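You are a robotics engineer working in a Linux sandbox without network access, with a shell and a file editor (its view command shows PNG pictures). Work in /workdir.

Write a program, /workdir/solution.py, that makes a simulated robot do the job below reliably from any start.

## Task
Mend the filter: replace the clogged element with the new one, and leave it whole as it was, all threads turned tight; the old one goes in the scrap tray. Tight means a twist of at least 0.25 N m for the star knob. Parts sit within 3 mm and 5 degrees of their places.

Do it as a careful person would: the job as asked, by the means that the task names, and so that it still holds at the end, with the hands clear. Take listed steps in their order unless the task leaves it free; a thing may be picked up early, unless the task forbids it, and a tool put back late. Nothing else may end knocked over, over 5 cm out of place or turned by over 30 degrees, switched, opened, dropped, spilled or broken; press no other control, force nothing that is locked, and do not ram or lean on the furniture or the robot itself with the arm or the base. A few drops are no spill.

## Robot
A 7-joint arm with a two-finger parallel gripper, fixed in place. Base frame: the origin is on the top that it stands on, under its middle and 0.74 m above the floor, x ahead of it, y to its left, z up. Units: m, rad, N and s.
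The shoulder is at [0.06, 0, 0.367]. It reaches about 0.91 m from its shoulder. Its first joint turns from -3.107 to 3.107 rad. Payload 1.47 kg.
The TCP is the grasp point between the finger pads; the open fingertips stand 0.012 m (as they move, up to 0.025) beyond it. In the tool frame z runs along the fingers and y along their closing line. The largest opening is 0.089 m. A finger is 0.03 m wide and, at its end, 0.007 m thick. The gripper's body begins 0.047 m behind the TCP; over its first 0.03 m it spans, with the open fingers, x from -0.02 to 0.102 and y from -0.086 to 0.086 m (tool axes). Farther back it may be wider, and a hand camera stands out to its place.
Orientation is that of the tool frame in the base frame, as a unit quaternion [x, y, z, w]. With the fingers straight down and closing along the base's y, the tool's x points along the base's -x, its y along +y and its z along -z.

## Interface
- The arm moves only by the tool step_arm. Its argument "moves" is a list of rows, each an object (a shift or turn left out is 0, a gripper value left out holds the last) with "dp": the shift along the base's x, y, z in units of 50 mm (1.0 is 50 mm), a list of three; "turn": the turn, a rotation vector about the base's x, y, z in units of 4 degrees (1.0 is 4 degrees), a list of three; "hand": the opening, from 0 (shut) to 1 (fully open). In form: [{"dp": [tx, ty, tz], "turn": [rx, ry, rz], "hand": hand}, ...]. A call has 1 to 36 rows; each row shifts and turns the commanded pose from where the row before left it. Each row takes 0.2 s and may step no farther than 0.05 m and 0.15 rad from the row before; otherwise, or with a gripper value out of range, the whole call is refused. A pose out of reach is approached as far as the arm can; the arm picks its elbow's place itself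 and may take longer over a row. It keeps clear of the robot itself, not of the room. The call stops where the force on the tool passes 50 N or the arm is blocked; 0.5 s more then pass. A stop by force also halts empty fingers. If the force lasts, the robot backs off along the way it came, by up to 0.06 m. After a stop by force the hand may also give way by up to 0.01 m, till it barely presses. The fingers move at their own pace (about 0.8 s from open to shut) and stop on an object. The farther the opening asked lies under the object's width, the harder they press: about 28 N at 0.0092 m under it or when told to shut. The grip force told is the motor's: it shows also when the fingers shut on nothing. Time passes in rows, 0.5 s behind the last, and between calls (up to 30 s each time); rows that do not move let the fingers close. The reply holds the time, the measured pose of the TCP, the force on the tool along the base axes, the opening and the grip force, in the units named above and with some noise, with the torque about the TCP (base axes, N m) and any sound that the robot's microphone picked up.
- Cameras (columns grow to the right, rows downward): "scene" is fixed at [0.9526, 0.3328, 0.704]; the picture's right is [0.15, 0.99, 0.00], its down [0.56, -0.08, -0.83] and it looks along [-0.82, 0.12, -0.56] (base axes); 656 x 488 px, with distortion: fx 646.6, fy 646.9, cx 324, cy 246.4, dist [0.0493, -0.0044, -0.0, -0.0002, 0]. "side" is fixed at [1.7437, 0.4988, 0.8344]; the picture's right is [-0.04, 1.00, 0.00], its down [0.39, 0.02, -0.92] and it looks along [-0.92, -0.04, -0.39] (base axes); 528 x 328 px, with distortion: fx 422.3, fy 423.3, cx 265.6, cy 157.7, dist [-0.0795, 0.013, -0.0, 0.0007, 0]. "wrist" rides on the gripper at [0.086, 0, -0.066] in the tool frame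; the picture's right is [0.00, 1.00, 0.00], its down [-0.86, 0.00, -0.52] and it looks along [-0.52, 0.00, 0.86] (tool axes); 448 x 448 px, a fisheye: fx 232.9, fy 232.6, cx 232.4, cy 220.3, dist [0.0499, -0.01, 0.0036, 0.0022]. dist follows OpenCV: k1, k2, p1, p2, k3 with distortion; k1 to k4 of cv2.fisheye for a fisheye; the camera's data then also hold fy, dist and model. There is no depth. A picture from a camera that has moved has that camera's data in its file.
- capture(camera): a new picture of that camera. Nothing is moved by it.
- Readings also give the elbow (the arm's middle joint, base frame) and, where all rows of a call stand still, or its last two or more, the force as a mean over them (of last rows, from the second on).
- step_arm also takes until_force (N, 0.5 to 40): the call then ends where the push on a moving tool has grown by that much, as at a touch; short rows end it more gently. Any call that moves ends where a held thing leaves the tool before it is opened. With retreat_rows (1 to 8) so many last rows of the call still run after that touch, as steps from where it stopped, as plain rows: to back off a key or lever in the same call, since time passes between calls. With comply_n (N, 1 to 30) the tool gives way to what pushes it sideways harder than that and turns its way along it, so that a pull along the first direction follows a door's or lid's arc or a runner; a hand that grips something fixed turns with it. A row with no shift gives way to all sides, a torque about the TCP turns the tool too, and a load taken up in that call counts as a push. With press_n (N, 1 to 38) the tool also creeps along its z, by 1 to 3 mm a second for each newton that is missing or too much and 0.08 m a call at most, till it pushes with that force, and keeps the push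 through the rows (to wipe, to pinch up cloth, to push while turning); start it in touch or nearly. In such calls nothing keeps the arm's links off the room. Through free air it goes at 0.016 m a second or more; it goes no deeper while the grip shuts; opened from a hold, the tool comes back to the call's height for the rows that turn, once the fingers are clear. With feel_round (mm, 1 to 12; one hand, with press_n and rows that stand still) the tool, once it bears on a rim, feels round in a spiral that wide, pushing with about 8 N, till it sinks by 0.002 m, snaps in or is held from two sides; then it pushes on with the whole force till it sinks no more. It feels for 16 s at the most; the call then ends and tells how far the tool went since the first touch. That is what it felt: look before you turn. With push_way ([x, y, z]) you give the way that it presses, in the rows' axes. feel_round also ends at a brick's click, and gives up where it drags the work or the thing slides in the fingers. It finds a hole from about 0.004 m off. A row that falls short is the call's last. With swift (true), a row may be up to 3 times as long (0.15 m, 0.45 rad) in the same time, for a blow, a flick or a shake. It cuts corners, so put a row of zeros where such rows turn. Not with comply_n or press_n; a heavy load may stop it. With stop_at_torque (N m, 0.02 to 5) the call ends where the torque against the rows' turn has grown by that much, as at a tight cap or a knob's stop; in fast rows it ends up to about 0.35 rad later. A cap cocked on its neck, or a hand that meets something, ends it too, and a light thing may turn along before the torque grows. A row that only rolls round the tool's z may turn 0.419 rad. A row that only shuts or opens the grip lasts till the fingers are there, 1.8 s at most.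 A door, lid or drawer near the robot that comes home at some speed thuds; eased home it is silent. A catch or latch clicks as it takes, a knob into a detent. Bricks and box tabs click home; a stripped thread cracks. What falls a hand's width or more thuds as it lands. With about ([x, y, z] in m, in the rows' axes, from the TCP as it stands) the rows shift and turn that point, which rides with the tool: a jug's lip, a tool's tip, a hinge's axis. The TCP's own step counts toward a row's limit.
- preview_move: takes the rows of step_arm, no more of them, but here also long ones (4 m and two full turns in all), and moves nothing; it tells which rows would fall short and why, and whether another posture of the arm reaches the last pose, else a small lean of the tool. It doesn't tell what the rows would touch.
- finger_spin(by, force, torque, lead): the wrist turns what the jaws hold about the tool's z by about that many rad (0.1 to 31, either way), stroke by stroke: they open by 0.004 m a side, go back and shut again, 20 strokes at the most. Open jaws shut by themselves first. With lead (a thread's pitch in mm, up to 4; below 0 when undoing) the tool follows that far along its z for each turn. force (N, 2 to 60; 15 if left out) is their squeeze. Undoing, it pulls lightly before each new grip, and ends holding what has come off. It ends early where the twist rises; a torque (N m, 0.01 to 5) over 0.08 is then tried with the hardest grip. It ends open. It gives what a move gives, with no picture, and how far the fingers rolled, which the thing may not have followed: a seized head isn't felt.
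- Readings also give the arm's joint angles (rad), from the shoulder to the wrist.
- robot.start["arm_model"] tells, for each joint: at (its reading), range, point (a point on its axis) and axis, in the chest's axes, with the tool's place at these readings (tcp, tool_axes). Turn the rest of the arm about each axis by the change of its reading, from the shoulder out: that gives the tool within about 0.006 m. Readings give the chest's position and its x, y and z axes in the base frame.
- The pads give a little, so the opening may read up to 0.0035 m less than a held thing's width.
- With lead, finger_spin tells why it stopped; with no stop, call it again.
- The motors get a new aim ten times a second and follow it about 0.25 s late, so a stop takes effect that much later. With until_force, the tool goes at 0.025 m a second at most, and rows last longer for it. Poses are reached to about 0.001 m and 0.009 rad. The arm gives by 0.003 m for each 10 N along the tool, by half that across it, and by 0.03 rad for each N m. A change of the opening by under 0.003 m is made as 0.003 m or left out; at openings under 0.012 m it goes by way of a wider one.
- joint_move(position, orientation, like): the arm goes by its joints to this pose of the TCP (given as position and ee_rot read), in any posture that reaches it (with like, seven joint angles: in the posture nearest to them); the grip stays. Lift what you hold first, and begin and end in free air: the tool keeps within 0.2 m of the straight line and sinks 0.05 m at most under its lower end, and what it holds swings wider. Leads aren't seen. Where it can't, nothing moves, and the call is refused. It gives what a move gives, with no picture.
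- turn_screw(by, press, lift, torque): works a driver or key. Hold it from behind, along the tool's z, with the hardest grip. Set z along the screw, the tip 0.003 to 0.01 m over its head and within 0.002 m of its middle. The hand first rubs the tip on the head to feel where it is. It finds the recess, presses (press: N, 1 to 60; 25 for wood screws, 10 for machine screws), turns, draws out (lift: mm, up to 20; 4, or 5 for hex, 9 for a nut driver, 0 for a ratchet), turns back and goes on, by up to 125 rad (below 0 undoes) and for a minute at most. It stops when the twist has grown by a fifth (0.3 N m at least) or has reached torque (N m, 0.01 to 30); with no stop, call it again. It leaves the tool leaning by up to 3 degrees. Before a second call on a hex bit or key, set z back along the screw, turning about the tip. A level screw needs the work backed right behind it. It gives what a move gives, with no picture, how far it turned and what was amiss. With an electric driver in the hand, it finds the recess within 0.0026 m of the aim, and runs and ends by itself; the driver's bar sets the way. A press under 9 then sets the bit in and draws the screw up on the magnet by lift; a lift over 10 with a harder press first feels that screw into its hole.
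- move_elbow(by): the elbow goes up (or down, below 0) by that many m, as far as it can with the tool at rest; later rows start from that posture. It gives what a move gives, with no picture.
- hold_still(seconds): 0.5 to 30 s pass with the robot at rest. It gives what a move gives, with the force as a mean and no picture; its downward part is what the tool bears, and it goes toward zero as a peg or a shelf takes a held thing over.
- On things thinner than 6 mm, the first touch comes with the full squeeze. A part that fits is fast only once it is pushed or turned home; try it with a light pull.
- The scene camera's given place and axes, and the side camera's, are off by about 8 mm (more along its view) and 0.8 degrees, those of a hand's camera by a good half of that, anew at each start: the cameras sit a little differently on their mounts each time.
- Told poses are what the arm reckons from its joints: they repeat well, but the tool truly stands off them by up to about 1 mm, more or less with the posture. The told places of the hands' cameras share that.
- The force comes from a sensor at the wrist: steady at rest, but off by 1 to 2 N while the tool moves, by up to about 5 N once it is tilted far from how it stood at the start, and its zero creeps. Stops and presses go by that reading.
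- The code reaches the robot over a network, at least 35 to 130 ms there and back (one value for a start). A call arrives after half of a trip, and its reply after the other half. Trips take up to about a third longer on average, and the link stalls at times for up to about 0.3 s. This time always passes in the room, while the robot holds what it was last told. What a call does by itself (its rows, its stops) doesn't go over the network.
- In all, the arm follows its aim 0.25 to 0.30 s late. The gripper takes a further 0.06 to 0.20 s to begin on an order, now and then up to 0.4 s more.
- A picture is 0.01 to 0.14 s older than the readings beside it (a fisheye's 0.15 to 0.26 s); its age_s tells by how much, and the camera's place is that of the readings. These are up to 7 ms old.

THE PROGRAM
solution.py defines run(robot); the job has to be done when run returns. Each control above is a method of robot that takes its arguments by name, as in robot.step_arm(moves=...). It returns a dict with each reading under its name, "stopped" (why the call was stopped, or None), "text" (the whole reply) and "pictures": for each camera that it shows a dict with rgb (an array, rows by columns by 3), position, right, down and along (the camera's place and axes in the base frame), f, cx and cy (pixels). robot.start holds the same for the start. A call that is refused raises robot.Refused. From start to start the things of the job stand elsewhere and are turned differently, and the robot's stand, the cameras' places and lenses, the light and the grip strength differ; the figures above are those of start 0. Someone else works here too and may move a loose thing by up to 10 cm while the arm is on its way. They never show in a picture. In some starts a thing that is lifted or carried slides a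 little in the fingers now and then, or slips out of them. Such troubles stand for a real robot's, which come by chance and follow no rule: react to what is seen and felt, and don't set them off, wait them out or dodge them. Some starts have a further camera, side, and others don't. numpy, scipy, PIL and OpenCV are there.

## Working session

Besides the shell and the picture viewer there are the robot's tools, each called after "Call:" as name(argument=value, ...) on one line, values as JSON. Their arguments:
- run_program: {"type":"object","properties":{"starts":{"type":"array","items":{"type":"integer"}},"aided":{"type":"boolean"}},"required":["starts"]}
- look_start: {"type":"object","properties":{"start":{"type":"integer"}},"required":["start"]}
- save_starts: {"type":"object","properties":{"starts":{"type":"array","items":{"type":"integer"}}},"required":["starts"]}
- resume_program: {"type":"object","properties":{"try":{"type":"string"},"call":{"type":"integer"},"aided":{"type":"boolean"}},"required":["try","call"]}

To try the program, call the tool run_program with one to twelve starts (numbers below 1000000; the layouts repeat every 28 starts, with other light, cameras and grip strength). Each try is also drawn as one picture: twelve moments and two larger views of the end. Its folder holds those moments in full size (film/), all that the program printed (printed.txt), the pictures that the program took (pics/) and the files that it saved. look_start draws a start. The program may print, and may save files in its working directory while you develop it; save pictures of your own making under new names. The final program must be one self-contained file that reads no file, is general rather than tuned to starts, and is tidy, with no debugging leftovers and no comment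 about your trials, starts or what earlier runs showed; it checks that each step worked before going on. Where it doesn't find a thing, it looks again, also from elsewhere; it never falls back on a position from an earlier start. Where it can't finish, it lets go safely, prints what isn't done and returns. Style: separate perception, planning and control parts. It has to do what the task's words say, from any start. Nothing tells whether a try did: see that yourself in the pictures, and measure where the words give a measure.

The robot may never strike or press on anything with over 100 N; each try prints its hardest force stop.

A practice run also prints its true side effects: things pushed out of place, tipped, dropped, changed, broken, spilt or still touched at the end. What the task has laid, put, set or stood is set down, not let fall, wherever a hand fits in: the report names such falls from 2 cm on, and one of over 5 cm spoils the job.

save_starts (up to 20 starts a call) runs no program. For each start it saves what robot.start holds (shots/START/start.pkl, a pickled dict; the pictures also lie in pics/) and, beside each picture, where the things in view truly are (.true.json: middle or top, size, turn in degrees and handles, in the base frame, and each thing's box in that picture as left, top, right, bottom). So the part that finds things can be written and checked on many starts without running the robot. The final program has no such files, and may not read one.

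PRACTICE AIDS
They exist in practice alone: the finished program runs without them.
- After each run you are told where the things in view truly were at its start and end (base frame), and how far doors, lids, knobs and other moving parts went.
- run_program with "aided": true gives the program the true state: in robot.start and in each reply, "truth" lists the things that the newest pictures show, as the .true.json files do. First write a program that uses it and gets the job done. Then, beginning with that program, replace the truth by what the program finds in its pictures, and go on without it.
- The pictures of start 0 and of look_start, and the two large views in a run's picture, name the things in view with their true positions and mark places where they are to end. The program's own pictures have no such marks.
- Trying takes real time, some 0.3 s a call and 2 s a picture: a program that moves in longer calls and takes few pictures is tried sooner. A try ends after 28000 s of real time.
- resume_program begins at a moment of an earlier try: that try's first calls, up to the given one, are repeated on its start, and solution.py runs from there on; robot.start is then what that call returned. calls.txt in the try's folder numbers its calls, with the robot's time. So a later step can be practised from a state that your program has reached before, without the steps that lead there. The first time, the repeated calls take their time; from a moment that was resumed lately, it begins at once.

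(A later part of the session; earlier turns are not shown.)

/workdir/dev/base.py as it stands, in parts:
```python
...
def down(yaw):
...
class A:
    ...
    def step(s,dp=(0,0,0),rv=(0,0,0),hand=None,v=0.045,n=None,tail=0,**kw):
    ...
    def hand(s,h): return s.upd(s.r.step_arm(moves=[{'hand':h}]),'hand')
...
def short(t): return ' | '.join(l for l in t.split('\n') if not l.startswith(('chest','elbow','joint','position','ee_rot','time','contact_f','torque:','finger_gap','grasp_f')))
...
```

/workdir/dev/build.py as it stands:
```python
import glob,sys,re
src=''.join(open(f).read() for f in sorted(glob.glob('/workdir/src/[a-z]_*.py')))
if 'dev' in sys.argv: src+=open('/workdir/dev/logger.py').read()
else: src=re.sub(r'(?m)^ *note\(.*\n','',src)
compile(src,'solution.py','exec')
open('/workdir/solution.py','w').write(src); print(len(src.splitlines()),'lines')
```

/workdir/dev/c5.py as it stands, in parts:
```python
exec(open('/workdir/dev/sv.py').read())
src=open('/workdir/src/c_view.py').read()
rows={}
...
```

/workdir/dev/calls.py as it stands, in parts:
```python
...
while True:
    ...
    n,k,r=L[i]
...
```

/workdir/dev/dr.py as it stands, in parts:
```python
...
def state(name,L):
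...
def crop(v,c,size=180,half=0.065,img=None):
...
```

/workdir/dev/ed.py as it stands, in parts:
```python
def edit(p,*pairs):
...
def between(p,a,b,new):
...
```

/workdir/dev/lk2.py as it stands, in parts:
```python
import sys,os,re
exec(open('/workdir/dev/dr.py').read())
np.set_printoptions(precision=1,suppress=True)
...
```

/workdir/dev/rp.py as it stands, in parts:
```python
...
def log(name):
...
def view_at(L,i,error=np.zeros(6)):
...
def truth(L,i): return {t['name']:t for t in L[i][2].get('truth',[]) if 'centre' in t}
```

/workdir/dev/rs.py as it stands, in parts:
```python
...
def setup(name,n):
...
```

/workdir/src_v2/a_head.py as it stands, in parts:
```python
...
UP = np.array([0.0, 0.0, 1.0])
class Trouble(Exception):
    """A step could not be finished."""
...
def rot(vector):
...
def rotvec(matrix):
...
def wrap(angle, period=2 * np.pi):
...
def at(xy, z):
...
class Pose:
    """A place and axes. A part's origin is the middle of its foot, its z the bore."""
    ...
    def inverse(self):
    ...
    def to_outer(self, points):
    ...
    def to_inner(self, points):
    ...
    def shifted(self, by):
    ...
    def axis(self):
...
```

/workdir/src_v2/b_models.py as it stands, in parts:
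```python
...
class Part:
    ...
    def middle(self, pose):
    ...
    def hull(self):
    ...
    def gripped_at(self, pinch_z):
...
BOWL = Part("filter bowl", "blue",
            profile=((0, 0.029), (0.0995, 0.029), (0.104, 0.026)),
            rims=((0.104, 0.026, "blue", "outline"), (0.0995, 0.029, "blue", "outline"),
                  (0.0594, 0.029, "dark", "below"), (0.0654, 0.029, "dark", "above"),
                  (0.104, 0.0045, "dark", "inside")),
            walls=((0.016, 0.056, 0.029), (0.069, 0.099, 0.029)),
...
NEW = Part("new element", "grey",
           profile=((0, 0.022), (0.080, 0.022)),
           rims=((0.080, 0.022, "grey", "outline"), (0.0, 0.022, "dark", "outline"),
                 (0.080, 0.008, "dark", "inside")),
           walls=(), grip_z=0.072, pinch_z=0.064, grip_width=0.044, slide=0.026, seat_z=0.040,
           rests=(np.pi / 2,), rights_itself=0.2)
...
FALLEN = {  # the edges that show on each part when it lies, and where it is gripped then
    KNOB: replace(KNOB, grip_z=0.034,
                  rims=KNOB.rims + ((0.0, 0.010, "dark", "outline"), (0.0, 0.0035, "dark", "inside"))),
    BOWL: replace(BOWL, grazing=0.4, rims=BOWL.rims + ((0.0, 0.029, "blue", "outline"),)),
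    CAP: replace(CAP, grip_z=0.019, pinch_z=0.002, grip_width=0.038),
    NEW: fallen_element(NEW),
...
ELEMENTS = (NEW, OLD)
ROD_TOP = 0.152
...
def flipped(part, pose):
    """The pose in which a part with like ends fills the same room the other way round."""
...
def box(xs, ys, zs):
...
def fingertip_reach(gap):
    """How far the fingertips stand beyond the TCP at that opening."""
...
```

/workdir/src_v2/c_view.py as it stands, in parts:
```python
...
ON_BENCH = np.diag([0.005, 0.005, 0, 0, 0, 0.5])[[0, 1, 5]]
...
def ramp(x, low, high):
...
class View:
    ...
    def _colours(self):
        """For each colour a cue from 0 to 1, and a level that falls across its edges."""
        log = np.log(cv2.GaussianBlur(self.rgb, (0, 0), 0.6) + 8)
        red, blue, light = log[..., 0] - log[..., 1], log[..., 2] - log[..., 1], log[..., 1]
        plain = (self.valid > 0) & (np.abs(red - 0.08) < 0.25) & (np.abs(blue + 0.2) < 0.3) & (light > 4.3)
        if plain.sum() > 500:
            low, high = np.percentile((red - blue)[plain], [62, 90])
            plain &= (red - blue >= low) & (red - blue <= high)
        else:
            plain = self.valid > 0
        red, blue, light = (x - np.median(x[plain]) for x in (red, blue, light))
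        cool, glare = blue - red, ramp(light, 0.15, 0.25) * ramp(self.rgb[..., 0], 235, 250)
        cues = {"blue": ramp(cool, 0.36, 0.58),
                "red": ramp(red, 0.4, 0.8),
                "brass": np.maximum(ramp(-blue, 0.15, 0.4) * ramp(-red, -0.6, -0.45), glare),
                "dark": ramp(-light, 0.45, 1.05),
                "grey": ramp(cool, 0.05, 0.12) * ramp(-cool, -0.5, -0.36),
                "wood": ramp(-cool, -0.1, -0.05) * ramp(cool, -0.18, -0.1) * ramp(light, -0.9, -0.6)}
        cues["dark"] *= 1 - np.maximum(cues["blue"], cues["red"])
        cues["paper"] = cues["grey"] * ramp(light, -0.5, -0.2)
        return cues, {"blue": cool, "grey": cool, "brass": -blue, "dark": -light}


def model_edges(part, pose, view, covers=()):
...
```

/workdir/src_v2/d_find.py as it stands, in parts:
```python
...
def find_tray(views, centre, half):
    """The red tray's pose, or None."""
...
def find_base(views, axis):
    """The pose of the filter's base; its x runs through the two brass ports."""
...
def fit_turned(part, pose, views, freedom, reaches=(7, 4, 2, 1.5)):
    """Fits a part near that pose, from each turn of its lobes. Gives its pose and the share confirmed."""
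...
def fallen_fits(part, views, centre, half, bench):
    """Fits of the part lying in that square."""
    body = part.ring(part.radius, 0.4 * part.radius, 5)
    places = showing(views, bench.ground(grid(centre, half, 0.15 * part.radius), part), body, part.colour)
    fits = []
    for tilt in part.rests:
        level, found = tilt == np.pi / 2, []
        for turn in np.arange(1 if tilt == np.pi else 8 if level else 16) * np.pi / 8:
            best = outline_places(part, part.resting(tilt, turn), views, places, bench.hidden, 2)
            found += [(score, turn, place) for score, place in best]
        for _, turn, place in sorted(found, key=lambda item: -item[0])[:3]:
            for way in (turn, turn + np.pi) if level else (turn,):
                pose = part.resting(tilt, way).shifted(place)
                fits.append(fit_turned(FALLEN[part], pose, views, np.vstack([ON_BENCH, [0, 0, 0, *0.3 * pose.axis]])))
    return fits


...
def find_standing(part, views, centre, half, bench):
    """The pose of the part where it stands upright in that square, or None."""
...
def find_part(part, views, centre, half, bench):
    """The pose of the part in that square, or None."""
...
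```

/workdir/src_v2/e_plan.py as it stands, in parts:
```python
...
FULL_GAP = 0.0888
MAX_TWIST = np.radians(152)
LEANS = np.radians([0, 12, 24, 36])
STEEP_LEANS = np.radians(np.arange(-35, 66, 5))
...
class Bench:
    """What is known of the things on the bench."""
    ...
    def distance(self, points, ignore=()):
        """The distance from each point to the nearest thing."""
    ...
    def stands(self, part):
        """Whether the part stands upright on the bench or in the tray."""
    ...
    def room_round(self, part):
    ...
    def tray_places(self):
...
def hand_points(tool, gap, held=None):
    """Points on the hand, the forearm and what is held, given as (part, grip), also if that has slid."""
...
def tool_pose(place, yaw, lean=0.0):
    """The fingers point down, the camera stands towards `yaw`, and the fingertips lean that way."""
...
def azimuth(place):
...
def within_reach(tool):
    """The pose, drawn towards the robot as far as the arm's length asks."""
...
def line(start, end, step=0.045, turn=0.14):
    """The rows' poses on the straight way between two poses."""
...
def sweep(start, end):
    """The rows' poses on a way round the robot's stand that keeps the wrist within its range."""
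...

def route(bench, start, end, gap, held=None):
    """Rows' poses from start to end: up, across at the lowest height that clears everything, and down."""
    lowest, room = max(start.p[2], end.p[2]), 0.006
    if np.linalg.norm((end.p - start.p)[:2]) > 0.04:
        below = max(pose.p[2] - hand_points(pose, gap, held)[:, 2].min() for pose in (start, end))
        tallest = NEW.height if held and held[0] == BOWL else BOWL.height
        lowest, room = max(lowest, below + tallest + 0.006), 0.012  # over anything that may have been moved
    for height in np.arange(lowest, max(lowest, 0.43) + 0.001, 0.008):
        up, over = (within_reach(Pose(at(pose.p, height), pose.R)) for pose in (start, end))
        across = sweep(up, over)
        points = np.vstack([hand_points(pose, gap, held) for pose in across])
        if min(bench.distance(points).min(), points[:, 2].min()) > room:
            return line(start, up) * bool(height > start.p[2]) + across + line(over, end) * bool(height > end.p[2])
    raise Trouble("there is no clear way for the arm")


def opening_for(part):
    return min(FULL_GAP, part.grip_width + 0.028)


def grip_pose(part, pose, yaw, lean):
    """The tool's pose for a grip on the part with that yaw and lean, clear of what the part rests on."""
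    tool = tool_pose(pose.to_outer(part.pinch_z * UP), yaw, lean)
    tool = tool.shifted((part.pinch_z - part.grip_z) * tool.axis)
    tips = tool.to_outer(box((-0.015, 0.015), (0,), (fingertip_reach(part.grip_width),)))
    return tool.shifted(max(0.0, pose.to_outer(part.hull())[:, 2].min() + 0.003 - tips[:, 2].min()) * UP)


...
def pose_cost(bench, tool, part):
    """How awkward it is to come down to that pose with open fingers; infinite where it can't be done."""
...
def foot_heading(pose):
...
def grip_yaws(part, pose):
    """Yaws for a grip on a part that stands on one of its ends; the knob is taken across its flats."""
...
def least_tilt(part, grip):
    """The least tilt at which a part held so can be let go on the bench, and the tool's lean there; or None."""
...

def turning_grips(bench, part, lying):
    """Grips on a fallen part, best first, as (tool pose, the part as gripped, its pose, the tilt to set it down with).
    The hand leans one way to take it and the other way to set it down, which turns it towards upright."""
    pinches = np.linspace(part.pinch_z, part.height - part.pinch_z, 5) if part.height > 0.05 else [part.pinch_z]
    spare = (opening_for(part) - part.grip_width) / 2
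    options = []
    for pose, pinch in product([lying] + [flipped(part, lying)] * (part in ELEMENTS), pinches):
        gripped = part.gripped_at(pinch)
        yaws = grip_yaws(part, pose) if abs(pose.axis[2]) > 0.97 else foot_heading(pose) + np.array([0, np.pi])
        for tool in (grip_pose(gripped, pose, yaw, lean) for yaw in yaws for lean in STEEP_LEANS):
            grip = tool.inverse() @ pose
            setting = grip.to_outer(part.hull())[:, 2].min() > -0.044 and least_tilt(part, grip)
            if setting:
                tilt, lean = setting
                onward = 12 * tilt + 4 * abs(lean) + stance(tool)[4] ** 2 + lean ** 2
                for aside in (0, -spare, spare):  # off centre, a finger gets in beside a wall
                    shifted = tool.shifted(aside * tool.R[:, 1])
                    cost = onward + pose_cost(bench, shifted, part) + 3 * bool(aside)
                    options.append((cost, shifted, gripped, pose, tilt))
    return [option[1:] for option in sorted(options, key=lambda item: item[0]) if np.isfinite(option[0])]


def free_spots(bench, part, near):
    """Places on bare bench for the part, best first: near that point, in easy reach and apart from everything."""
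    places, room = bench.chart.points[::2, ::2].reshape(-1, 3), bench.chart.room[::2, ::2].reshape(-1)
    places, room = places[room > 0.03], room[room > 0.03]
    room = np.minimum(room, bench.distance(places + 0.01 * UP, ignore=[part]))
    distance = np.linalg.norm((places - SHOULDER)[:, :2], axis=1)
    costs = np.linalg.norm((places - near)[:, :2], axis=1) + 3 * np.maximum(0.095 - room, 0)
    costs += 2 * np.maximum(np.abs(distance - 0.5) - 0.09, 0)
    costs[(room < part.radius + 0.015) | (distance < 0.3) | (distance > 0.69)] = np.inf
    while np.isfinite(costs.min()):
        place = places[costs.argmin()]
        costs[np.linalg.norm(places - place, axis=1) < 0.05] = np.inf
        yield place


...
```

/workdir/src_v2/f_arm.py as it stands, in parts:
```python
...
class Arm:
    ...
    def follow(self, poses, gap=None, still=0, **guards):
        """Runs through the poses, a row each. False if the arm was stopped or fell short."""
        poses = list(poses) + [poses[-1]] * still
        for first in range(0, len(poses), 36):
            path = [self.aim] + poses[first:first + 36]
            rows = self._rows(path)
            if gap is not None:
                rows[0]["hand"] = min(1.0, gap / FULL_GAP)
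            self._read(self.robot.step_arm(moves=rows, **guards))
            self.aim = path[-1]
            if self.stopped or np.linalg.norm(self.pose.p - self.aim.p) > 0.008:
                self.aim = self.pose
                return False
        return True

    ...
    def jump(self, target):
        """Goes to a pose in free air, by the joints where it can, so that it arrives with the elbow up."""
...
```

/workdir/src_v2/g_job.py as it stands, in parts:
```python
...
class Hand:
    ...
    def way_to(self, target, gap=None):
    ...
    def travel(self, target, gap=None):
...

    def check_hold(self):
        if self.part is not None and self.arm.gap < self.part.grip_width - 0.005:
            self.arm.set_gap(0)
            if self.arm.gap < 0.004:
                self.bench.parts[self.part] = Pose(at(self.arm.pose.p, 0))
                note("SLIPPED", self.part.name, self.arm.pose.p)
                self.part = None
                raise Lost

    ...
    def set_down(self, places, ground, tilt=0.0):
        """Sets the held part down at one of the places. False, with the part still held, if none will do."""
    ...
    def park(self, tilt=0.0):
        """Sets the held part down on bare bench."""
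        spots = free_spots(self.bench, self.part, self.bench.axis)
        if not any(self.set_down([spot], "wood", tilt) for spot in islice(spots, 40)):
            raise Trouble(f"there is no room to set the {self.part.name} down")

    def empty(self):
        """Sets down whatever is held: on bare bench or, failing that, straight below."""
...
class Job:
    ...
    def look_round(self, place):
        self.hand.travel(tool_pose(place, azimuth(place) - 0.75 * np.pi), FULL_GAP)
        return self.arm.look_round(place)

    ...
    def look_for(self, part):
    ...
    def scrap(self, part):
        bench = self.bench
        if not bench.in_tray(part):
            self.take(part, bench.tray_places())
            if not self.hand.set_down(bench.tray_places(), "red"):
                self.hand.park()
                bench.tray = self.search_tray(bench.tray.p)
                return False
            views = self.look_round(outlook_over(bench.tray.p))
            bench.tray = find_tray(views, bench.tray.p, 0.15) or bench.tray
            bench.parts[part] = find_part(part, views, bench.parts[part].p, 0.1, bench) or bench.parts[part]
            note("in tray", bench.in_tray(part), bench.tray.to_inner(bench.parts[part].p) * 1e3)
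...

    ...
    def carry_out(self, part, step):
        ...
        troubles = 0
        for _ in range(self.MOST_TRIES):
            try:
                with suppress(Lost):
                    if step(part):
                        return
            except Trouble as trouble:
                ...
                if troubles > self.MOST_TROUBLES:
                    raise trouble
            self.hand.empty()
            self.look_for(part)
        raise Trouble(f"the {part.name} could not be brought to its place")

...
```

View /workdir/v.png

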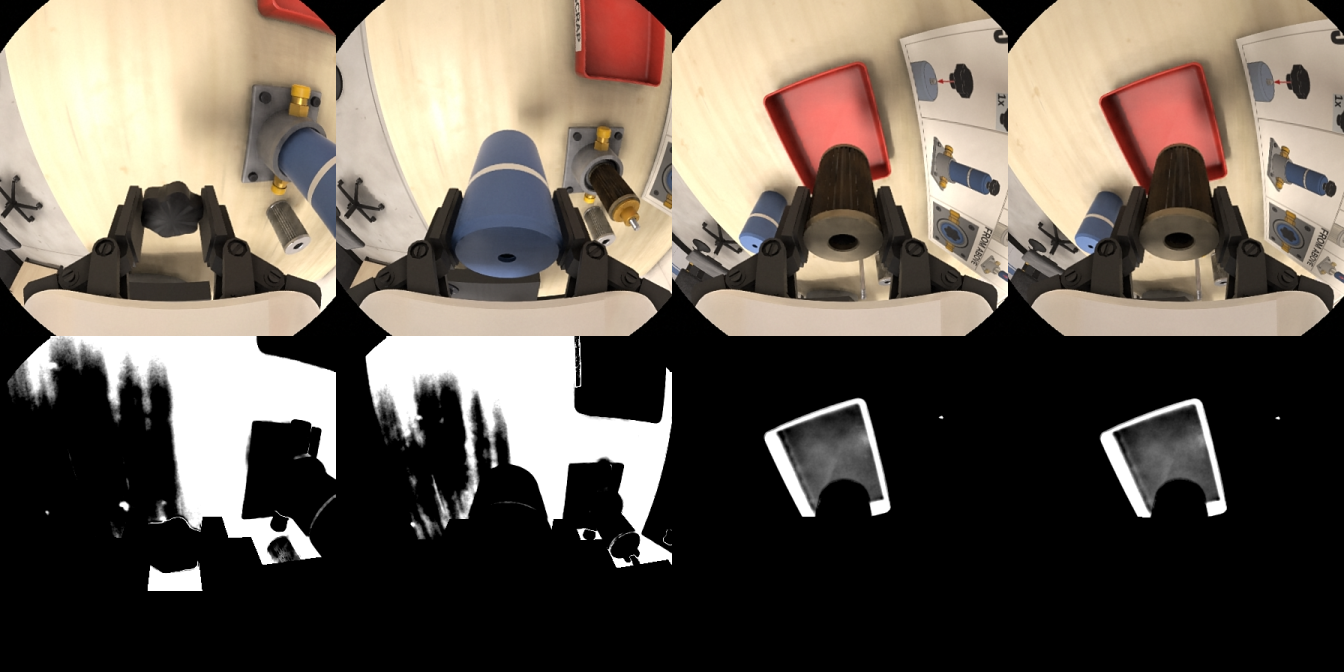

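```bash
cd /workdir && sed -n 3,12p runs/029_start154/notes.txt | cut -c1-150; python3 dev/calls.py '029*154' 84 100 knob | cut -c1-160 | grep -v "step 6"; cat dev/ed.py dev/c3.py dev/sv.py; cat > /tmp/k.py <<'E'
exec(open('/workdir/dev/rs.py').read())
L,b,part,V,place,T=setup('029_start154',86)
pose=find_part(part,V,place,0.3,b); b.parts[part]=pose; print(pose.p*1e3,b.base.to_inner(pose.p)*1e3,b.stands(part),b.room_round(part))
L,b,part,V2,place,T=setup('029_start154',97)
pose=find_part(part,V2,place,0.3,b); b.parts[part]=pose; print(pose.p*1e3,b.base.to_inner(pose.p)*1e3,b.stands(part),b.room_round(part))
c=part.middle(pose)
cv2.imwrite('/workdir/v.png',np.hstack([crop(v,c,260,0.12)[0] for v in V])[...,::-1])
E
python3 /tmp/k.py
```

```text
 71 124.0 undone 9 0.038 [-0.3497 -0.5037 0.0000]
 74 128.3 INJECT star knob travel 6 18
 77 131.7 SLIPPED star knob [0.1996 0.5557 0.2416]
 86 146.2 SEARCH star knob [0.1917 0.5561 0.0123] 0.000
 88 160.5 look star knob [0.8081 0.3592 0.0000] [42.85 36.00]
 88 160.5 TROUBLE the hand finds no room to take the star knob
 97 173.9 SEARCH star knob [0.1919 0.5559 0.0123] 0.000
 99 188.1 look star knob [0.3682 0.7368 0.0000] [43.09 36.00]
101 190.2 look star knob [-0.7603 -0.1686 0.0000] [42.05 36.00]
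110 203.9 stand star knob -0.000 [0.00 35.95]
84 cap wrist | knob [0.191, 0.556, 0.012] t0
86 cap wrist | knob [0.191, 0.556, 0.012] t0
87 step 35  160.5 [0.1857, 0.5522, 0.1308] q7 2.08 F [0.8, -0.2, -0.1] T 0.06 0.0666 0.1 
88 cap wrist | knob [0.191, 0.556, 0.012] t0
89 step 24  166.4 [0.1923, 0.5576, 0.3296] q7 2.48 F [0.2, 0.1, 0.0] T 0.01 0.0887 0.1 
90 step 3  167.7 [0.1922, 0.5576, 0.3295] q7 2.48 F [0.0, 0.2, -0.1] T 0.0 0.0887 0.0 
91 cap wrist | knob [0.191, 0.556, 0.012] t0
93 cap wrist | knob [0.191, 0.556, 0.012] t0
95 cap wrist | knob [0.191, 0.556, 0.012] t0
97 cap wrist | knob [0.191, 0.556, 0.012] t0
98 step 35  188.1 [0.1868, 0.5517, 0.1314] q7 2.08 F [0.7, -0.1, -0.4] T 0.05 0.0666 0.2 
99 cap wrist | knob [0.191, 0.556, 0.012] t0
100 step 5  190.2 [0.1876, 0.5523, 0.0761] q7 2.19 F [0.9, -0.4, -0.3] T 0.07 0.0666 0.1 
def edit(p,*pairs):
    s=open(p).read()
    for a,b in pairs:
        assert s.count(a)==1,(p,a,s.count(a))
        s=s.replace(a,b)
    open(p,'w').write(s)
def between(p,a,b,new):
    s=open(p).read(); i=s.index(a); j=s.index(b,i) if b else len(s)
    open(p,'w').write(s[:i]+new+s[j:])
exec(open('/workdir/dev/sv.py').read())
def fs(views,centre=(0,0),half=.9):
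    global best_places
    old=best_places; out=[]
    def bp(*a,**k): r=old(*a,**k); out.extend(r); return r
    best_places=bp; find_filter(views,centre,half); best_places=old
    return ['%.2f%s'%(sc,'*' if np.linalg.norm((p-k.p)[:2])<0.045 else '') for sc,p in out]
for s in surveys():
    T=s['T']; k=s['knob']; V=s['high']
    t0=time.time(); chart=BenchMap(V,k.p); lf=chart.leaflet(); t1=time.time()
    b=Bench(at(k.p,0),chart,lf); tr=find_tray(V,k.p,0.5); t2=time.time()
    tl=T.get('coolant filter leaflet')
    le=None if lf is None else (((lf.to_outer([0,0.193/2,0])-tl['centre'])[:2]*1e3).round(), round(float(wrap(np.degrees(lf.yaw)-tl['yaw'],180))))
    print(s['name'][9:],'leaf',*le,'tray',None if tr is None else (((tr.p-T['scrap tray']['centre'])[:2]*1e3).round()),round(float(wrap(np.degrees(tr.yaw)-T['scrap tray']['yaw'],180))),*fs([s['scene0']]),'|',*fs(V,k.p,.45))
# survey data cache: S=[dict(name,T,scene(View pics),high,low,error,knob)]
exec(open('/workdir/dev/rp.py').read())
import os
def surveys(pats=('019_*','02[01]_*','012_*')):
    for d in sorted(sum((glob.glob('/workdir/runs/'+p) for p in pats),[])):
        name=os.path.basename(d); L=log(name)[:22]
        if len(L)<20: continue
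        T={}
        for i in range(len(L)): T.update(truth(L,i))
        caps=[i for i in range(len(L)) if L[i][0]=='capture']
        W=[i for i in caps if L[i][1]['camera']=='wrist'][:8]; Sc=[i for i in caps if L[i][1]['camera']=='scene']
        f=f'/tmp/cal_{name}.pkl'
        if not os.path.exists(f):
            V=[view_at(L,i) for i in W]; pl=find_filter([view_at(L,Sc[0])])[0]; pl=find_filter(V[:4],pl,0.1)[0]
            e,k,sh=calibrate(V,pl); pickle.dump((e,k.p,k.R,sh),open(f,'wb'))
        e,p,R,sh=pickle.load(open(f,'rb'))
        V=[view_at(L,i,e) for i in W]
        yield dict(name=name,T=T,scene0=view_at(L,Sc[0]),scene=view_at(L,Sc[1]),high=V[:4],low=V[4:],error=e,knob=Pose(p,R),share=sh)
[191.73 556.12   0.  ] [ 5.86 78.9   0.  ] True 0.01124807178641192
[191.86 555.93   0.  ] [ 5.68 78.77  0.  ] True 0.011138118317693277
```

View /workdir/v.png

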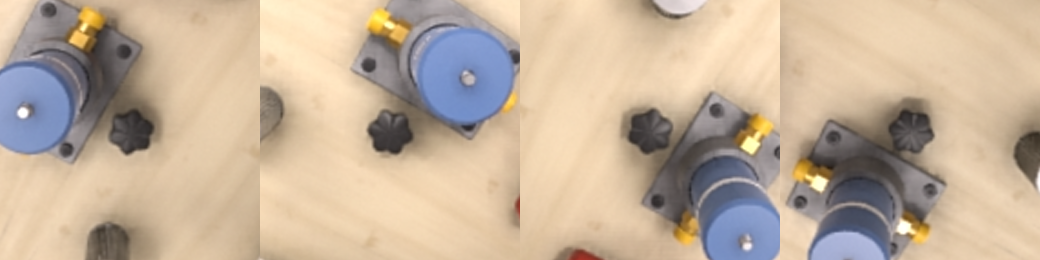

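```bash
cd /workdir && cat > /tmp/e.py <<'E'
exec(open('/workdir/dev/ed.py').read())
edit('src/c_view.py',
('"red": ramp(red, 0.4, 0.8),','"red": ramp(red, 0.32, 0.64),'),
('''        cues["paper"] = cues["grey"] * ramp(light, -0.5, -0.2)
''','''        cues["paper"] = cues["grey"] * ramp(light, -0.5, -0.2)
        cues["bench"] = np.maximum(cues["wood"], ramp(light, 0.0, 0.1))  # these two hold in glare, too
        cues["tray"] = ramp(red, 0.1, 0.25)
'''))
edit('src/d_find.py',
('''        level, found = tilt == np.pi / 2, []
''','''        level, found = tilt == np.pi / 2, []
        doubt = 0.15 * (tilt == np.pi and part.height > 2 * part.radius)  # a tall part seldom lands on its head
'''),
('''                fits.append(fit_turned(FALLEN[part], pose, views, np.vstack([ON_BENCH, [0, 0, 0, *0.3 * pose.axis]])))
''','''                pose, share = fit_turned(FALLEN[part], pose, views, np.vstack([ON_BENCH, [0, 0, 0, *0.3 * pose.axis]]))
                fits.append((pose, share - doubt))
'''))
edit('src/e_plan.py',
('LEANS = np.radians([0, 12, 24, 36])','LEANS = np.radians([0, 12, 24, 36, -12, -24])'),
('''def grip_pose(part, pose, yaw, lean):
    """The tool's pose for a grip on the part with that yaw and lean, clear of what the part rests on."""
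    tool = tool_pose(pose.to_outer(part.pinch_z * UP), yaw, lean)
    tool = tool.shifted((part.pinch_z - part.grip_z) * tool.axis)
    tips = tool.to_outer(box((-0.015, 0.015), (0,), (fingertip_reach(part.grip_width),)))
''','''def grip_pose(part, pose, yaw, lean, roll=0.0):
    """The tool's pose for a grip with that yaw, lean and roll round the part, clear of what the part rests on."""
    tool = Pose(pose.to_outer(part.pinch_z * UP), rot(roll * pose.axis) @ tool_pose(pose.p, yaw, lean).R)
    tool = tool.shifted((part.pinch_z - part.grip_z) * tool.axis)
    pad = part.grip_width / 2 + 0.008
    tips = tool.to_outer(box((-0.015, 0.015), (-pad, pad), (fingertip_reach(part.grip_width),)))
'''))
between('src/e_plan.py','def turning_grips','def free_spots','''def turning_grips(bench, part, lying):
    """Grips on a fallen part, best first, as (tool pose, the part as gripped, its pose, the tilt to set it down with).
    The hand leans one way to take it and the other way to set it down, which turns it towards upright."""
    tall, on_end = part.height > 0.05, abs(lying.axis[2]) > 0.97
    pinches = np.linspace(part.pinch_z, part.height - part.pinch_z, 5) if tall else [part.pinch_z]
    spare = (opening_for(part) - part.grip_width) / 2
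    variants = [(0, 0), (0, -spare), (0, spare)]           # off centre, a finger gets in beside a wall
    variants += [(-0.3, 0), (0.3, 0)] * (tall and not on_end)  # rolled round the part, the hand reaches farther
    options = []
    for pose, pinch in product([lying] + [flipped(part, lying)] * (part in ELEMENTS), pinches):
        gripped = part.gripped_at(pinch)
        for yaw, lean in product(grip_yaws(part, pose) if on_end else foot_heading(pose) + [0, np.pi], STEEP_LEANS):
            grip = grip_pose(gripped, pose, yaw, lean).inverse() @ pose
            setting = grip.to_outer(part.hull())[:, 2].min() > -0.044 and least_tilt(part, grip)
            if setting:
                tilt, last_lean = setting
                for roll, aside in variants:
                    tool = grip_pose(gripped, pose, yaw, lean, roll)
                    tool = tool.shifted(aside * tool.R[:, 1])
                    cost = 12 * tilt + 4 * abs(last_lean) + lean ** 2 + last_lean ** 2 + 3 * bool(roll or aside)
                    options.append((cost + pose_cost(bench, tool, part), tool, gripped, pose, tilt))
    return [option[1:] for option in sorted(options, key=lambda item: item[0]) if np.isfinite(option[0])]


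''')
between('src/e_plan.py','def route','def opening_for','''def route(bench, start, end, gap, held=None):
    """Rows' poses from start to end: up, across at the lowest height that clears everything, and down."""
    lowest, room = max(start.p[2], end.p[2]), 0.006
    if np.linalg.norm((end.p - start.p)[:2]) > 0.04:
        below = max(pose.p[2] - hand_points(pose, gap, held)[:, 2].min() for pose in (start, end))
        tallest = NEW.height if held and held[0] == BOWL else BOWL.height
        lowest, room = below + tallest + 0.006, 0.012  # over anything that may have been moved
    for height in np.arange(lowest, max(lowest, 0.43) + 0.001, 0.008):
        up, over = (within_reach(Pose(at(pose.p, max(height, pose.p[2])), pose.R)) for pose in (start, end))
        across = sweep(up, over)
        points = np.vstack([hand_points(pose, gap, held) for pose in across])
        if min(bench.distance(points).min(), points[:, 2].min()) > room:
            return line(start, up) * bool(height > start.p[2]) + across + line(over, end) * bool(height > end.p[2])
    raise Trouble("there is no clear way for the arm")


''')
edit('src/g_job.py',
('self.set_down([spot], "wood", tilt)','self.set_down([spot], "bench", tilt)'),
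('self.hand.set_down(bench.tray_places(), "red")','self.hand.set_down(bench.tray_places(), "tray")'))
E
python3 /tmp/e.py; cat > /tmp/o.py <<'E'
exec(open('/workdir/dev/rp.py').read())
import os
# orientation left over at the end of unstopped calls
out=[]
for d in sorted(glob.glob('/workdir/runs/02[89]_*')):
    L=log(os.path.basename(d)); R=Rotation.from_quat(L[0][2]['ee_rot']).as_matrix(); prev=R
    for i,(n,k,r) in enumerate(L[1:],1):
        if not isinstance(r,dict) or 'ee_rot' not in r or n=='preview_move': continue
        M=Rotation.from_quat(r['ee_rot']).as_matrix()
        if n=='step_arm' and not r['stopped'] and 'press_n' not in k:
            A=prev
            for m in k['moves']: A=rot(np.radians(4*np.array(m.get('turn',[0,0,0]))))@A
            out.append((np.linalg.norm(rotvec(M@A.T)),d[-3:],i,'reach' in r['text']))
        prev=M
out.sort(reverse=True); print([(round(a,3),b,c,e) for a,b,c,e in out[:25]])
E
python3 /tmp/o.py; python3 dev/rs.py '029*148:136' '029*150:180' '029*149:189'
```

```text
[(np.float64(3.048), '150', 193, True), (np.float64(2.494), '148', 178, True), (np.float64(1.571), '148', 152, True), (np.float64(1.246), '148', 156, True), (np.float64(1.18), '148', 154, True), (np.float64(0.067), '148', 149, True), (np.float64(0.017), '148', 150, False), (np.float64(0.016), '146', 326, False), (np.float64(0.015), '152', 26, False), (np.float64(0.015), '151', 70, False), (np.float64(0.015), '151', 31, False), (np.float64(0.015), '153', 26, False), (np.float64(0.014), '153', 38, False), (np.float64(0.014), '151', 102, False), (np.float64(0.014), '151', 46, False), (np.float64(0.013), '155', 299, False), (np.float64(0.013), '153', 32, False), (np.float64(0.013), '155', 339, False), (np.float64(0.013), '141', 31, False), (np.float64(0.012), '142',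 351, False), (np.float64(0.012), '142', 357, False), (np.float64(0.012), '151', 71, False), (np.float64(0.012), '148', 144, False), (np.float64(0.012), '153', 320, False), (np.float64(0.012), '141', 62, False)]
029*148:136 filter bowl true t0 [0.53, 0.292, 0.052] base 44 | 0.75 t0 [-1  1  0] | 0.68 t180 [0 1 0] | 0.13 t10 [-91 115  42] 3s
029*150:180 filter bowl true t0 [0.364, 0.498, 0.052] base 46 | 0.78 t0 [-1  0  0] | 0.68 t180 [0 0 0] | 0.19 t6 [-185   17   61] 3s
029*149:189 new element true t90 [0.335, -0.693, 0.022] base 90 | 0.72 t92 [1 0 1] | 0.69 t90 [1 0 0] | 0.30 t90 [ 4 -4  0] 6s
   grips 206 (array([83., 26.]), np.float64(0.052), 11) (array([84., 21.]), np.float64(0.064), 11) 0.6s
```

```bash
cd /workdir && cat > /tmp/e.py <<'E'
exec(open('/workdir/dev/ed.py').read())
edit('src/e_plan.py',
('return line(start, up) * bool(height > start.p[2]) + across + line(over, end) * bool(height > end.p[2])','return line(start, up) + across + line(over, end)'))
edit('src/f_arm.py',
('''            if self.stopped or np.linalg.norm(self.pose.p - self.aim.p) > 0.008:
''','''            short = self.pose.inverse() @ self.aim
            if self.stopped or np.linalg.norm(short.p) > 0.008 or np.linalg.norm(rotvec(short.R)) > 0.05:
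'''))
edit('src/g_job.py',
('''    def check_hold(self):
''','''    def go_aloft(self, target):
        """Goes with an empty hand to a pose high over the bench, where the arm takes its usual posture again."""
        arm = self.arm
        arm.follow(self.way_to(target, FULL_GAP), gap=FULL_GAP)
        if arm.stopped or arm.pose.p[2] < ROD_TOP + 0.05:
            raise Trouble(f"the arm did not get up: {arm.stopped or 'out of reach'}")
        arm.jump(target)

    def check_hold(self):
'''),
('self.hand.travel(tool_pose(place, azimuth(place) - 0.75 * np.pi), FULL_GAP)','self.hand.go_aloft(tool_pose(place, azimuth(place) - 0.75 * np.pi))'),
('''        for _ in range(self.MOST_TRIES):
            try:
                with suppress(Lost):
                    if step(part):
''','''        for attempt in range(self.MOST_TRIES):
            try:
                with suppress(Lost):
                    if attempt:
                        self.hand.empty()
                        self.look_for(part)
                    if step(part):
'''),
('''                    raise trouble
            self.hand.empty()
            self.look_for(part)
''','''                    raise trouble
'''))
edit('dev/c3.py',('b=Bench(at(k.p,0),chart,lf)','b=Bench(find_base(V,at(k.p,0)),chart,lf)'))
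E
python3 /tmp/e.py; cat > /tmp/c.py <<'E'
exec(open('/workdir/dev/dr.py').read())
for d in sorted(glob.glob('/workdir/runs/02[389]_*')):
    name=os.path.basename(d); L=log(name); e,b=state(name,L)
    W=[i for i in range(len(L)) if L[i][0]=='capture' and L[i][1]['camera']=='wrist'][:4]; V=[view_at(L,i,e) for i in W]; T={}
    for i in range(W[-1]+1): T.update(truth(L,i))
    tr=find_tray(V,b.axis,0.5); b.tray=tr; n=find_standing(NEW,V,b.axis,0.45,b)
    print(name[-3:],((tr.p-T['scrap tray']['centre'])[:2]*1e3).round(),round(float(wrap(np.degrees(tr.yaw)-T['scrap tray']['yaw'],180))),n and ((n.p-T['new element']['centre'])[:2]*1e3).round(),end=' | ')
L=log('029_start151'); e,b=state('029_start151',L); rows=[]
for i,cue in ((109,'bench'),(130,'bench'),(157,'tray'),(194,'red')):
    v=view_at(L,i,e); rows.append(np.repeat(v.cues[cue][...,None]*255*v.valid[...,None],3,-1))
cv2.imwrite('/workdir/v.png',cv2.resize(np.hstack(rows).astype(np.uint8),None,fx=.5,fy=.5,interpolation=cv2.INTER_AREA)[...,::-1])
E
python3 /tmp/c.py
```

```text
112 [3. 2.] 0 [ 1. -2.] | 113 [ 2. -4.] 0 [-0. -1.] | 114 [ 3. -3.] 0 [ 1. -1.] | 115 [2. 0.] 0 [-2. -0.] | 116 [ 1. -3.] 0 [-1. -0.] | 117 [ 3. -2.] 0 [-0. -1.] | 118 [2. 2.] 0 [ 0. -1.] | 119 [ 4. -2.] 0 [-0.  0.] | 120 [ 1. -1.] 1 [-0.  1.] | 121 [-1. -4.] 0 [ 1. -0.] | 122 [3. 3.] 0 [0. 0.] | 123 [-0. -3.] 0 [3. 1.] | 140 [2. 3.] 0 [1. 1.] | 141 [ 1. -2.] 0 [0. 1.] | 142 [ 2. -4.] 0 [ 1. -1.] | 143 [3. 1.] 0 [-1.  0.] | 144 [-0. -4.] 1 [ 1. -0.] | 145 [ 2. -1.] 0 [-1. -0.] | 146 [1. 5.] 0 [-1.  1.] | 147 [ 4. -5.] 0 [ 0. -1.] | 148 [1. 4.] 0 [-0. -0.] | 149 [ 1. -3.] 0 [2. 1.] | 150 [3. 0.] 1 [-2. -1.] | 151 [ 0. -3.] 0 [1. 1.] | 152 [ 3. -2.] -1 [-1. -3.] | 153 [-4. -4.] 0 [-1. -2.] | 154 [0. 3.] 0 [ 1. -0.] | 155 [-1. -2.] 0 [-1.  2.] |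 156 [-3.  1.] 0 [ 1. -0.] | 157 [4. 0.] 0 [1. 1.] | 
```

View /workdir/v.png

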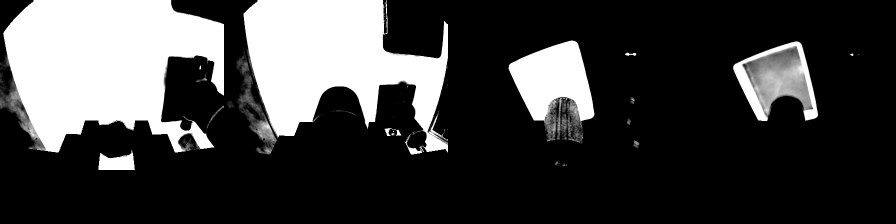

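```bash
cd /workdir && python3 dev/build.py dev
```

```text
1687 lines
```

Call:
run_program(starts=[160,161,162,163,164,165,166,167,168,169,170,171], aided=true)

```text
start 160: the program ran to its end; ended at 530 s after 269 calls; force stops 0; side effects: none; picture: runs/031_start160/film.png
truly, at the start (base frame, m): new element middle [0.59, -0.125, 0.04], turned -141.0 degrees; filter bowl middle [0.481, -0.156, 0.092], turned -45.0 degrees; star knob middle [0.481, -0.156, 0.156], turned -45.0 degrees; scrap tray top [0.339, 0.014, 0.004], turned -45.0 degrees; scrap tray middle [0.339, 0.014, 0.018], turned -45.0 degrees; coolant filter leaflet middle [0.702, 0.002, 0.133], turned -38.0 degrees
truly, at the end (base frame, m): new element middle [0.481, -0.156, 0.08], turned -151.0 degrees; filter bowl middle [0.48, -0.155, 0.092], turned -137.0 degrees; star knob middle [0.481, -0.156, 0.156], turned -68.0 degrees; clogged element middle [0.342, 0.013, 0.044], turned 8.0 degrees; scrap tray top [0.339, 0.014, 0.004], turned -45.0 degrees; coolant filter leaflet middle [0.702, 0.002, 0.133], turned -38.0 degrees; scrap tray middle [0.339, 0.014, 0.018], turned -45.0 degrees
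The filter is mended.

start 161: the program ran to its end; ended at 462 s after 235 calls; force stops 0; side effects: none; picture: runs/031_start161/film.png
truly, at the start (base frame, m): new element middle [0.71, 0.211, 0.04], turned 139.0 degrees; filter bowl middle [0.55, 0.23, 0.092], turned 0.0 degrees; star knob middle [0.55, 0.23, 0.156], turned 0.0 degrees; scrap tray top [0.33, 0.25, 0.004], turned 0.0 degrees; scrap tray middle [0.33, 0.25, 0.018], turned 0.0 degrees
truly, at the end (base frame, m): new element middle [0.55, 0.229, 0.08], turned 147.0 degrees; filter bowl middle [0.55, 0.23, 0.092], turned -15.0 degrees; star knob middle [0.55, 0.23, 0.156], turned -24.0 degrees; clogged element middle [0.336, 0.25, 0.044], turned 47.0 degrees; scrap tray top [0.33, 0.25, 0.004], turned 0.0 degrees; scrap tray middle [0.33, 0.25, 0.018], turned 0.0 degrees; coolant filter leaflet middle [0.429, 0.554, 0.133], turned -16.0 degrees
The filter is mended.

start 162: the program ran to its end; ended at 462 s after 243 calls; force stops 0; side effects: none; picture: runs/031_start162/film.png
truly, at the start (base frame, m): new element middle [0.327, 0.272, 0.04], turned 56.0 degrees; filter bowl middle [0.23, 0.55, 0.092], turned -90.0 degrees; star knob middle [0.23, 0.55, 0.156], turned -90.0 degrees; scrap tray top [0.25, 0.77, 0.004], turned -90.0 degrees
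truly, at the end (base frame, m): new element middle [0.23, 0.55, 0.08], turned 84.0 degrees; filter bowl middle [0.23, 0.55, 0.092], turned -91.0 degrees; star knob middle [0.23, 0.55, 0.156], turned -124.0 degrees; clogged element middle [0.237, 0.738, 0.044], turned -87.0 degrees; scrap tray top [0.25, 0.77, 0.004], turned -90.0 degrees; scrap tray middle [0.25, 0.77, 0.018], turned -90.0 degrees; coolant filter leaflet middle [0.576, 0.587, 0.133], turned -101.0 degrees
The filter is mended.

start 163: the program ran to its end; ended at 475 s after 241 calls; force stops 0; side effects: none; picture: runs/031_start163/film.png
truly, at the start (base frame, m): new element middle [0.418, 0.616, 0.04], turned -47.0 degrees; filter bowl middle [0.226, 0.552, 0.092], turned 45.0 degrees; star knob middle [0.226, 0.552, 0.156], turned 45.0 degrees; scrap tray top [0.056, 0.41, 0.004], turned 45.0 degrees; scrap tray middle [0.056, 0.41, 0.018], turned 45.0 degrees; coolant filter leaflet middle [-0.048, 0.667, 0.133], turned 29.0 degrees
truly, at the end (base frame, m): new element middle [0.226, 0.551, 0.08], turned -32.0 degrees; filter bowl middle [0.226, 0.551, 0.092], turned 45.0 degrees; star knob middle [0.226, 0.552, 0.156], turned 55.0 degrees; clogged element middle [0.06, 0.413, 0.044], turned 97.0 degrees; scrap tray top [0.056, 0.41, 0.004], turned 45.0 degrees; scrap tray middle [0.056, 0.41, 0.018], turned 45.0 degrees; coolant filter leaflet middle [-0.048, 0.667, 0.133], turned 29.0 degrees
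The filter is mended.

start 164: the program ran to its end; ended at 491 s after 254 calls; force stops 0; side effects: none; picture: runs/031_start164/film.png
truly, at the start (base frame, m): new element middle [0.736, -0.413, 0.04], turned -78.0 degrees; filter bowl middle [0.552, -0.226, 0.092], turned -45.0 degrees; star knob middle [0.552, -0.226, 0.156], turned -45.0 degrees; scrap tray top [0.41, -0.057, 0.004], turned -45.0 degrees; scrap tray middle [0.41, -0.057, 0.018], turned -45.0 degrees
truly, at the end (base frame, m): new element middle [0.552, -0.227, 0.08], turned -69.0 degrees; filter bowl middle [0.551, -0.227, 0.092], turned -45.0 degrees; star knob middle [0.552, -0.226, 0.156], turned -71.0 degrees; clogged element middle [0.415, -0.06, 0.044], turned 1.0 degrees; scrap tray top [0.41, -0.057, 0.004], turned -45.0 degrees; scrap tray middle [0.41, -0.057, 0.018], turned -45.0 degrees; coolant filter leaflet middle [0.847, -0.104, 0.133], turned -34.0 degrees
The filter is mended.

start 165: the program ran to its end; ended at 451 s after 235 calls; force stops 0; side effects: none; picture: runs/031_start165/film.png
truly, at the start (base frame, m): new element middle [0.605, -0.34, 0.04], turned 179.0 degrees; filter bowl middle [0.481, -0.226, 0.092], turned -45.0 degrees; star knob middle [0.481, -0.226, 0.156], turned -45.0 degrees; scrap tray top [0.339, -0.057, 0.004], turned -45.0 degrees
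truly, at the end (base frame, m): new element middle [0.481, -0.226, 0.08], turned -177.0 degrees; filter bowl middle [0.481, -0.227, 0.092], turned -40.0 degrees; star knob middle [0.481, -0.226, 0.156], turned -75.0 degrees; clogged element middle [0.374, -0.07, 0.044], turned -29.0 degrees; scrap tray top [0.339, -0.057, 0.004], turned -45.0 degrees; scrap tray middle [0.339, -0.057, 0.018], turned -45.0 degrees; coolant filter leaflet middle [0.61, 0.09, 0.133], turned -53.0 degrees
The filter is mended.

start 166: the program ran to its end; ended at 482 s after 255 calls; force stops 0; side effects: none; picture: runs/031_start166/film.png
truly, at the start (base frame, m): new element middle [0.513, 0.325, 0.04], turned 55.0 degrees; filter bowl middle [0.438, 0.41, 0.092], turned 45.0 degrees; star knob middle [0.438, 0.41, 0.156], turned 45.0 degrees; scrap tray top [0.269, 0.269, 0.004], turned 45.0 degrees; scrap tray middle [0.269, 0.269, 0.018], turned 45.0 degrees
truly, at the end (base frame, m): new element middle [0.439, 0.41, 0.08], turned 66.0 degrees; filter bowl middle [0.438, 0.41, 0.092], turned 44.0 degrees; star knob middle [0.438, 0.41, 0.156], turned 1.0 degrees; clogged element middle [0.282, 0.303, 0.044], turned 52.0 degrees; scrap tray top [0.269, 0.269, 0.004], turned 45.0 degrees; scrap tray middle [0.269, 0.269, 0.018], turned 45.0 degrees; coolant filter leaflet middle [0.092, 0.6, 0.133], turned 47.0 degrees
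The filter is mended.

start 167: the program ran to its end; ended at 550 s after 309 calls; force stops 0; side effects: none; picture: runs/031_start167/film.png
truly, at the start (base frame, m): new element middle [0.491, 0.534, 0.04], turned -86.0 degrees; filter bowl middle [0.368, 0.481, 0.092], turned 45.0 degrees; star knob middle [0.368, 0.481, 0.156], turned 45.0 degrees; scrap tray top [0.198, 0.339, 0.004], turned 45.0 degrees
truly, at the end (base frame, m): new element middle [0.368, 0.482, 0.08], turned -77.0 degrees; filter bowl middle [0.367, 0.482, 0.092], turned -5.0 degrees; star knob middle [0.368, 0.481, 0.156], turned 11.0 degrees; clogged element middle [0.208, 0.376, 0.044], turned 56.0 degrees; scrap tray top [0.198, 0.339, 0.004], turned 45.0 degrees; coolant filter leaflet middle [0.193, 0.712, 0.133], turned 60.0 degrees; scrap tray middle [0.198, 0.339, 0.018], turned 45.0 degrees
The filter is mended.

start 168: the program ran to its end; ended at 457 s after 235 calls; force stops 0; side effects: none; picture: runs/031_start168/film.png
truly, at the start (base frame, m): new element middle [0.394, 0.638, 0.04], turned 67.0 degrees; filter bowl middle [0.297, 0.552, 0.092], turned 45.0 degrees; star knob middle [0.297, 0.552, 0.156], turned 45.0 degrees; scrap tray top [0.127, 0.41, 0.004], turned 45.0 degrees
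truly, at the end (base frame, m): new element middle [0.296, 0.552, 0.08], turned 71.0 degrees; filter bowl middle [0.297, 0.552, 0.092], turned 55.0 degrees; star knob middle [0.297, 0.552, 0.156], turned 21.0 degrees; clogged element middle [0.13, 0.413, 0.044], turned 89.0 degrees; scrap tray top [0.127, 0.41, 0.004], turned 45.0 degrees; scrap tray middle [0.127, 0.41, 0.018], turned 45.0 degrees; coolant filter leaflet middle [0.015, 0.674, 0.133], turned 27.0 degrees
The filter is mended.

start 169: the program ran to its end; ended at 452 s after 235 calls; force stops 0; side effects: none; picture: runs/031_start169/film.png
truly, at the start (base frame, m): new element middle [0.178, -0.686, 0.04], turned -46.0 degrees; filter bowl middle [0.23, -0.55, 0.092], turned -90.0 degrees; star knob middle [0.23, -0.55, 0.156], turned -90.0 degrees; scrap tray top [0.25, -0.33, 0.004], turned -90.0 degrees
truly, at the end (base frame, m): new element middle [0.23, -0.55, 0.08], turned -39.0 degrees; filter bowl middle [0.23, -0.55, 0.092], turned -90.0 degrees; star knob middle [0.23, -0.55, 0.156], turned -121.0 degrees; clogged element middle [0.267, -0.363, 0.044], turned -77.0 degrees; scrap tray top [0.25, -0.33, 0.004], turned -90.0 degrees; scrap tray middle [0.25, -0.33, 0.018], turned -90.0 degrees; coolant filter leaflet middle [0.603, -0.427, 0.133], turned -97.0 degrees
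The filter is mended.

start 170: the program ran to its end; ended at 443 s after 235 calls; force stops 0; side effects: none; picture: runs/031_start170/film.png
truly, at the start (base frame, m): new element middle [0.311, -0.602, 0.04], turned 130.0 degrees; filter bowl middle [0.18, -0.6, 0.092], turned -90.0 degrees; star knob middle [0.18, -0.6, 0.156], turned -90.0 degrees; scrap tray top [0.2, -0.38, 0.004], turned -90.0 degrees; scrap tray middle [0.2, -0.38, 0.018], turned -90.0 degrees; coolant filter leaflet middle [0.538, -0.469, 0.133], turned -79.0 degrees
truly, at the end (base frame, m): new element middle [0.18, -0.6, 0.08], turned 118.0 degrees; filter bowl middle [0.179, -0.6, 0.092], turned -90.0 degrees; star knob middle [0.18, -0.6, 0.156], turned -149.0 degrees; clogged element middle [0.214, -0.414, 0.044], turned -81.0 degrees; scrap tray top [0.2, -0.38, 0.004], turned -90.0 degrees; scrap tray middle [0.2, -0.38, 0.018], turned -90.0 degrees; coolant filter leaflet middle [0.538, -0.469, 0.133], turned -79.0 degrees
The filter is mended.

start 171: the program ran to its end; ended at 479 s after 249 calls; force stops 0; side effects: none; picture: runs/031_start171/film.png
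truly, at the start (base frame, m): new element middle [0.642, -0.103, 0.04], turned -79.0 degrees; filter bowl middle [0.6, 0.08, 0.092], turned 0.0 degrees; star knob middle [0.6, 0.08, 0.156], turned 0.0 degrees; scrap tray top [0.38, 0.1, 0.004], turned 0.0 degrees; coolant filter leaflet middle [0.468, 0.404, 0.133], turned 21.0 degrees
truly, at the end (base frame, m): new element middle [0.6, 0.08, 0.08], turned -61.0 degrees; filter bowl middle [0.6, 0.079, 0.092], turned 0.0 degrees; star knob middle [0.6, 0.08, 0.156], turned -38.0 degrees; clogged element middle [0.354, 0.101, 0.044], turned 10.0 degrees; scrap tray top [0.38, 0.1, 0.004], turned 0.0 degrees; scrap tray middle [0.38, 0.1, 0.018], turned 0.0 degrees; coolant filter leaflet middle [0.468, 0.404, 0.133], turned 21.0 degrees
The filter is mended.
```

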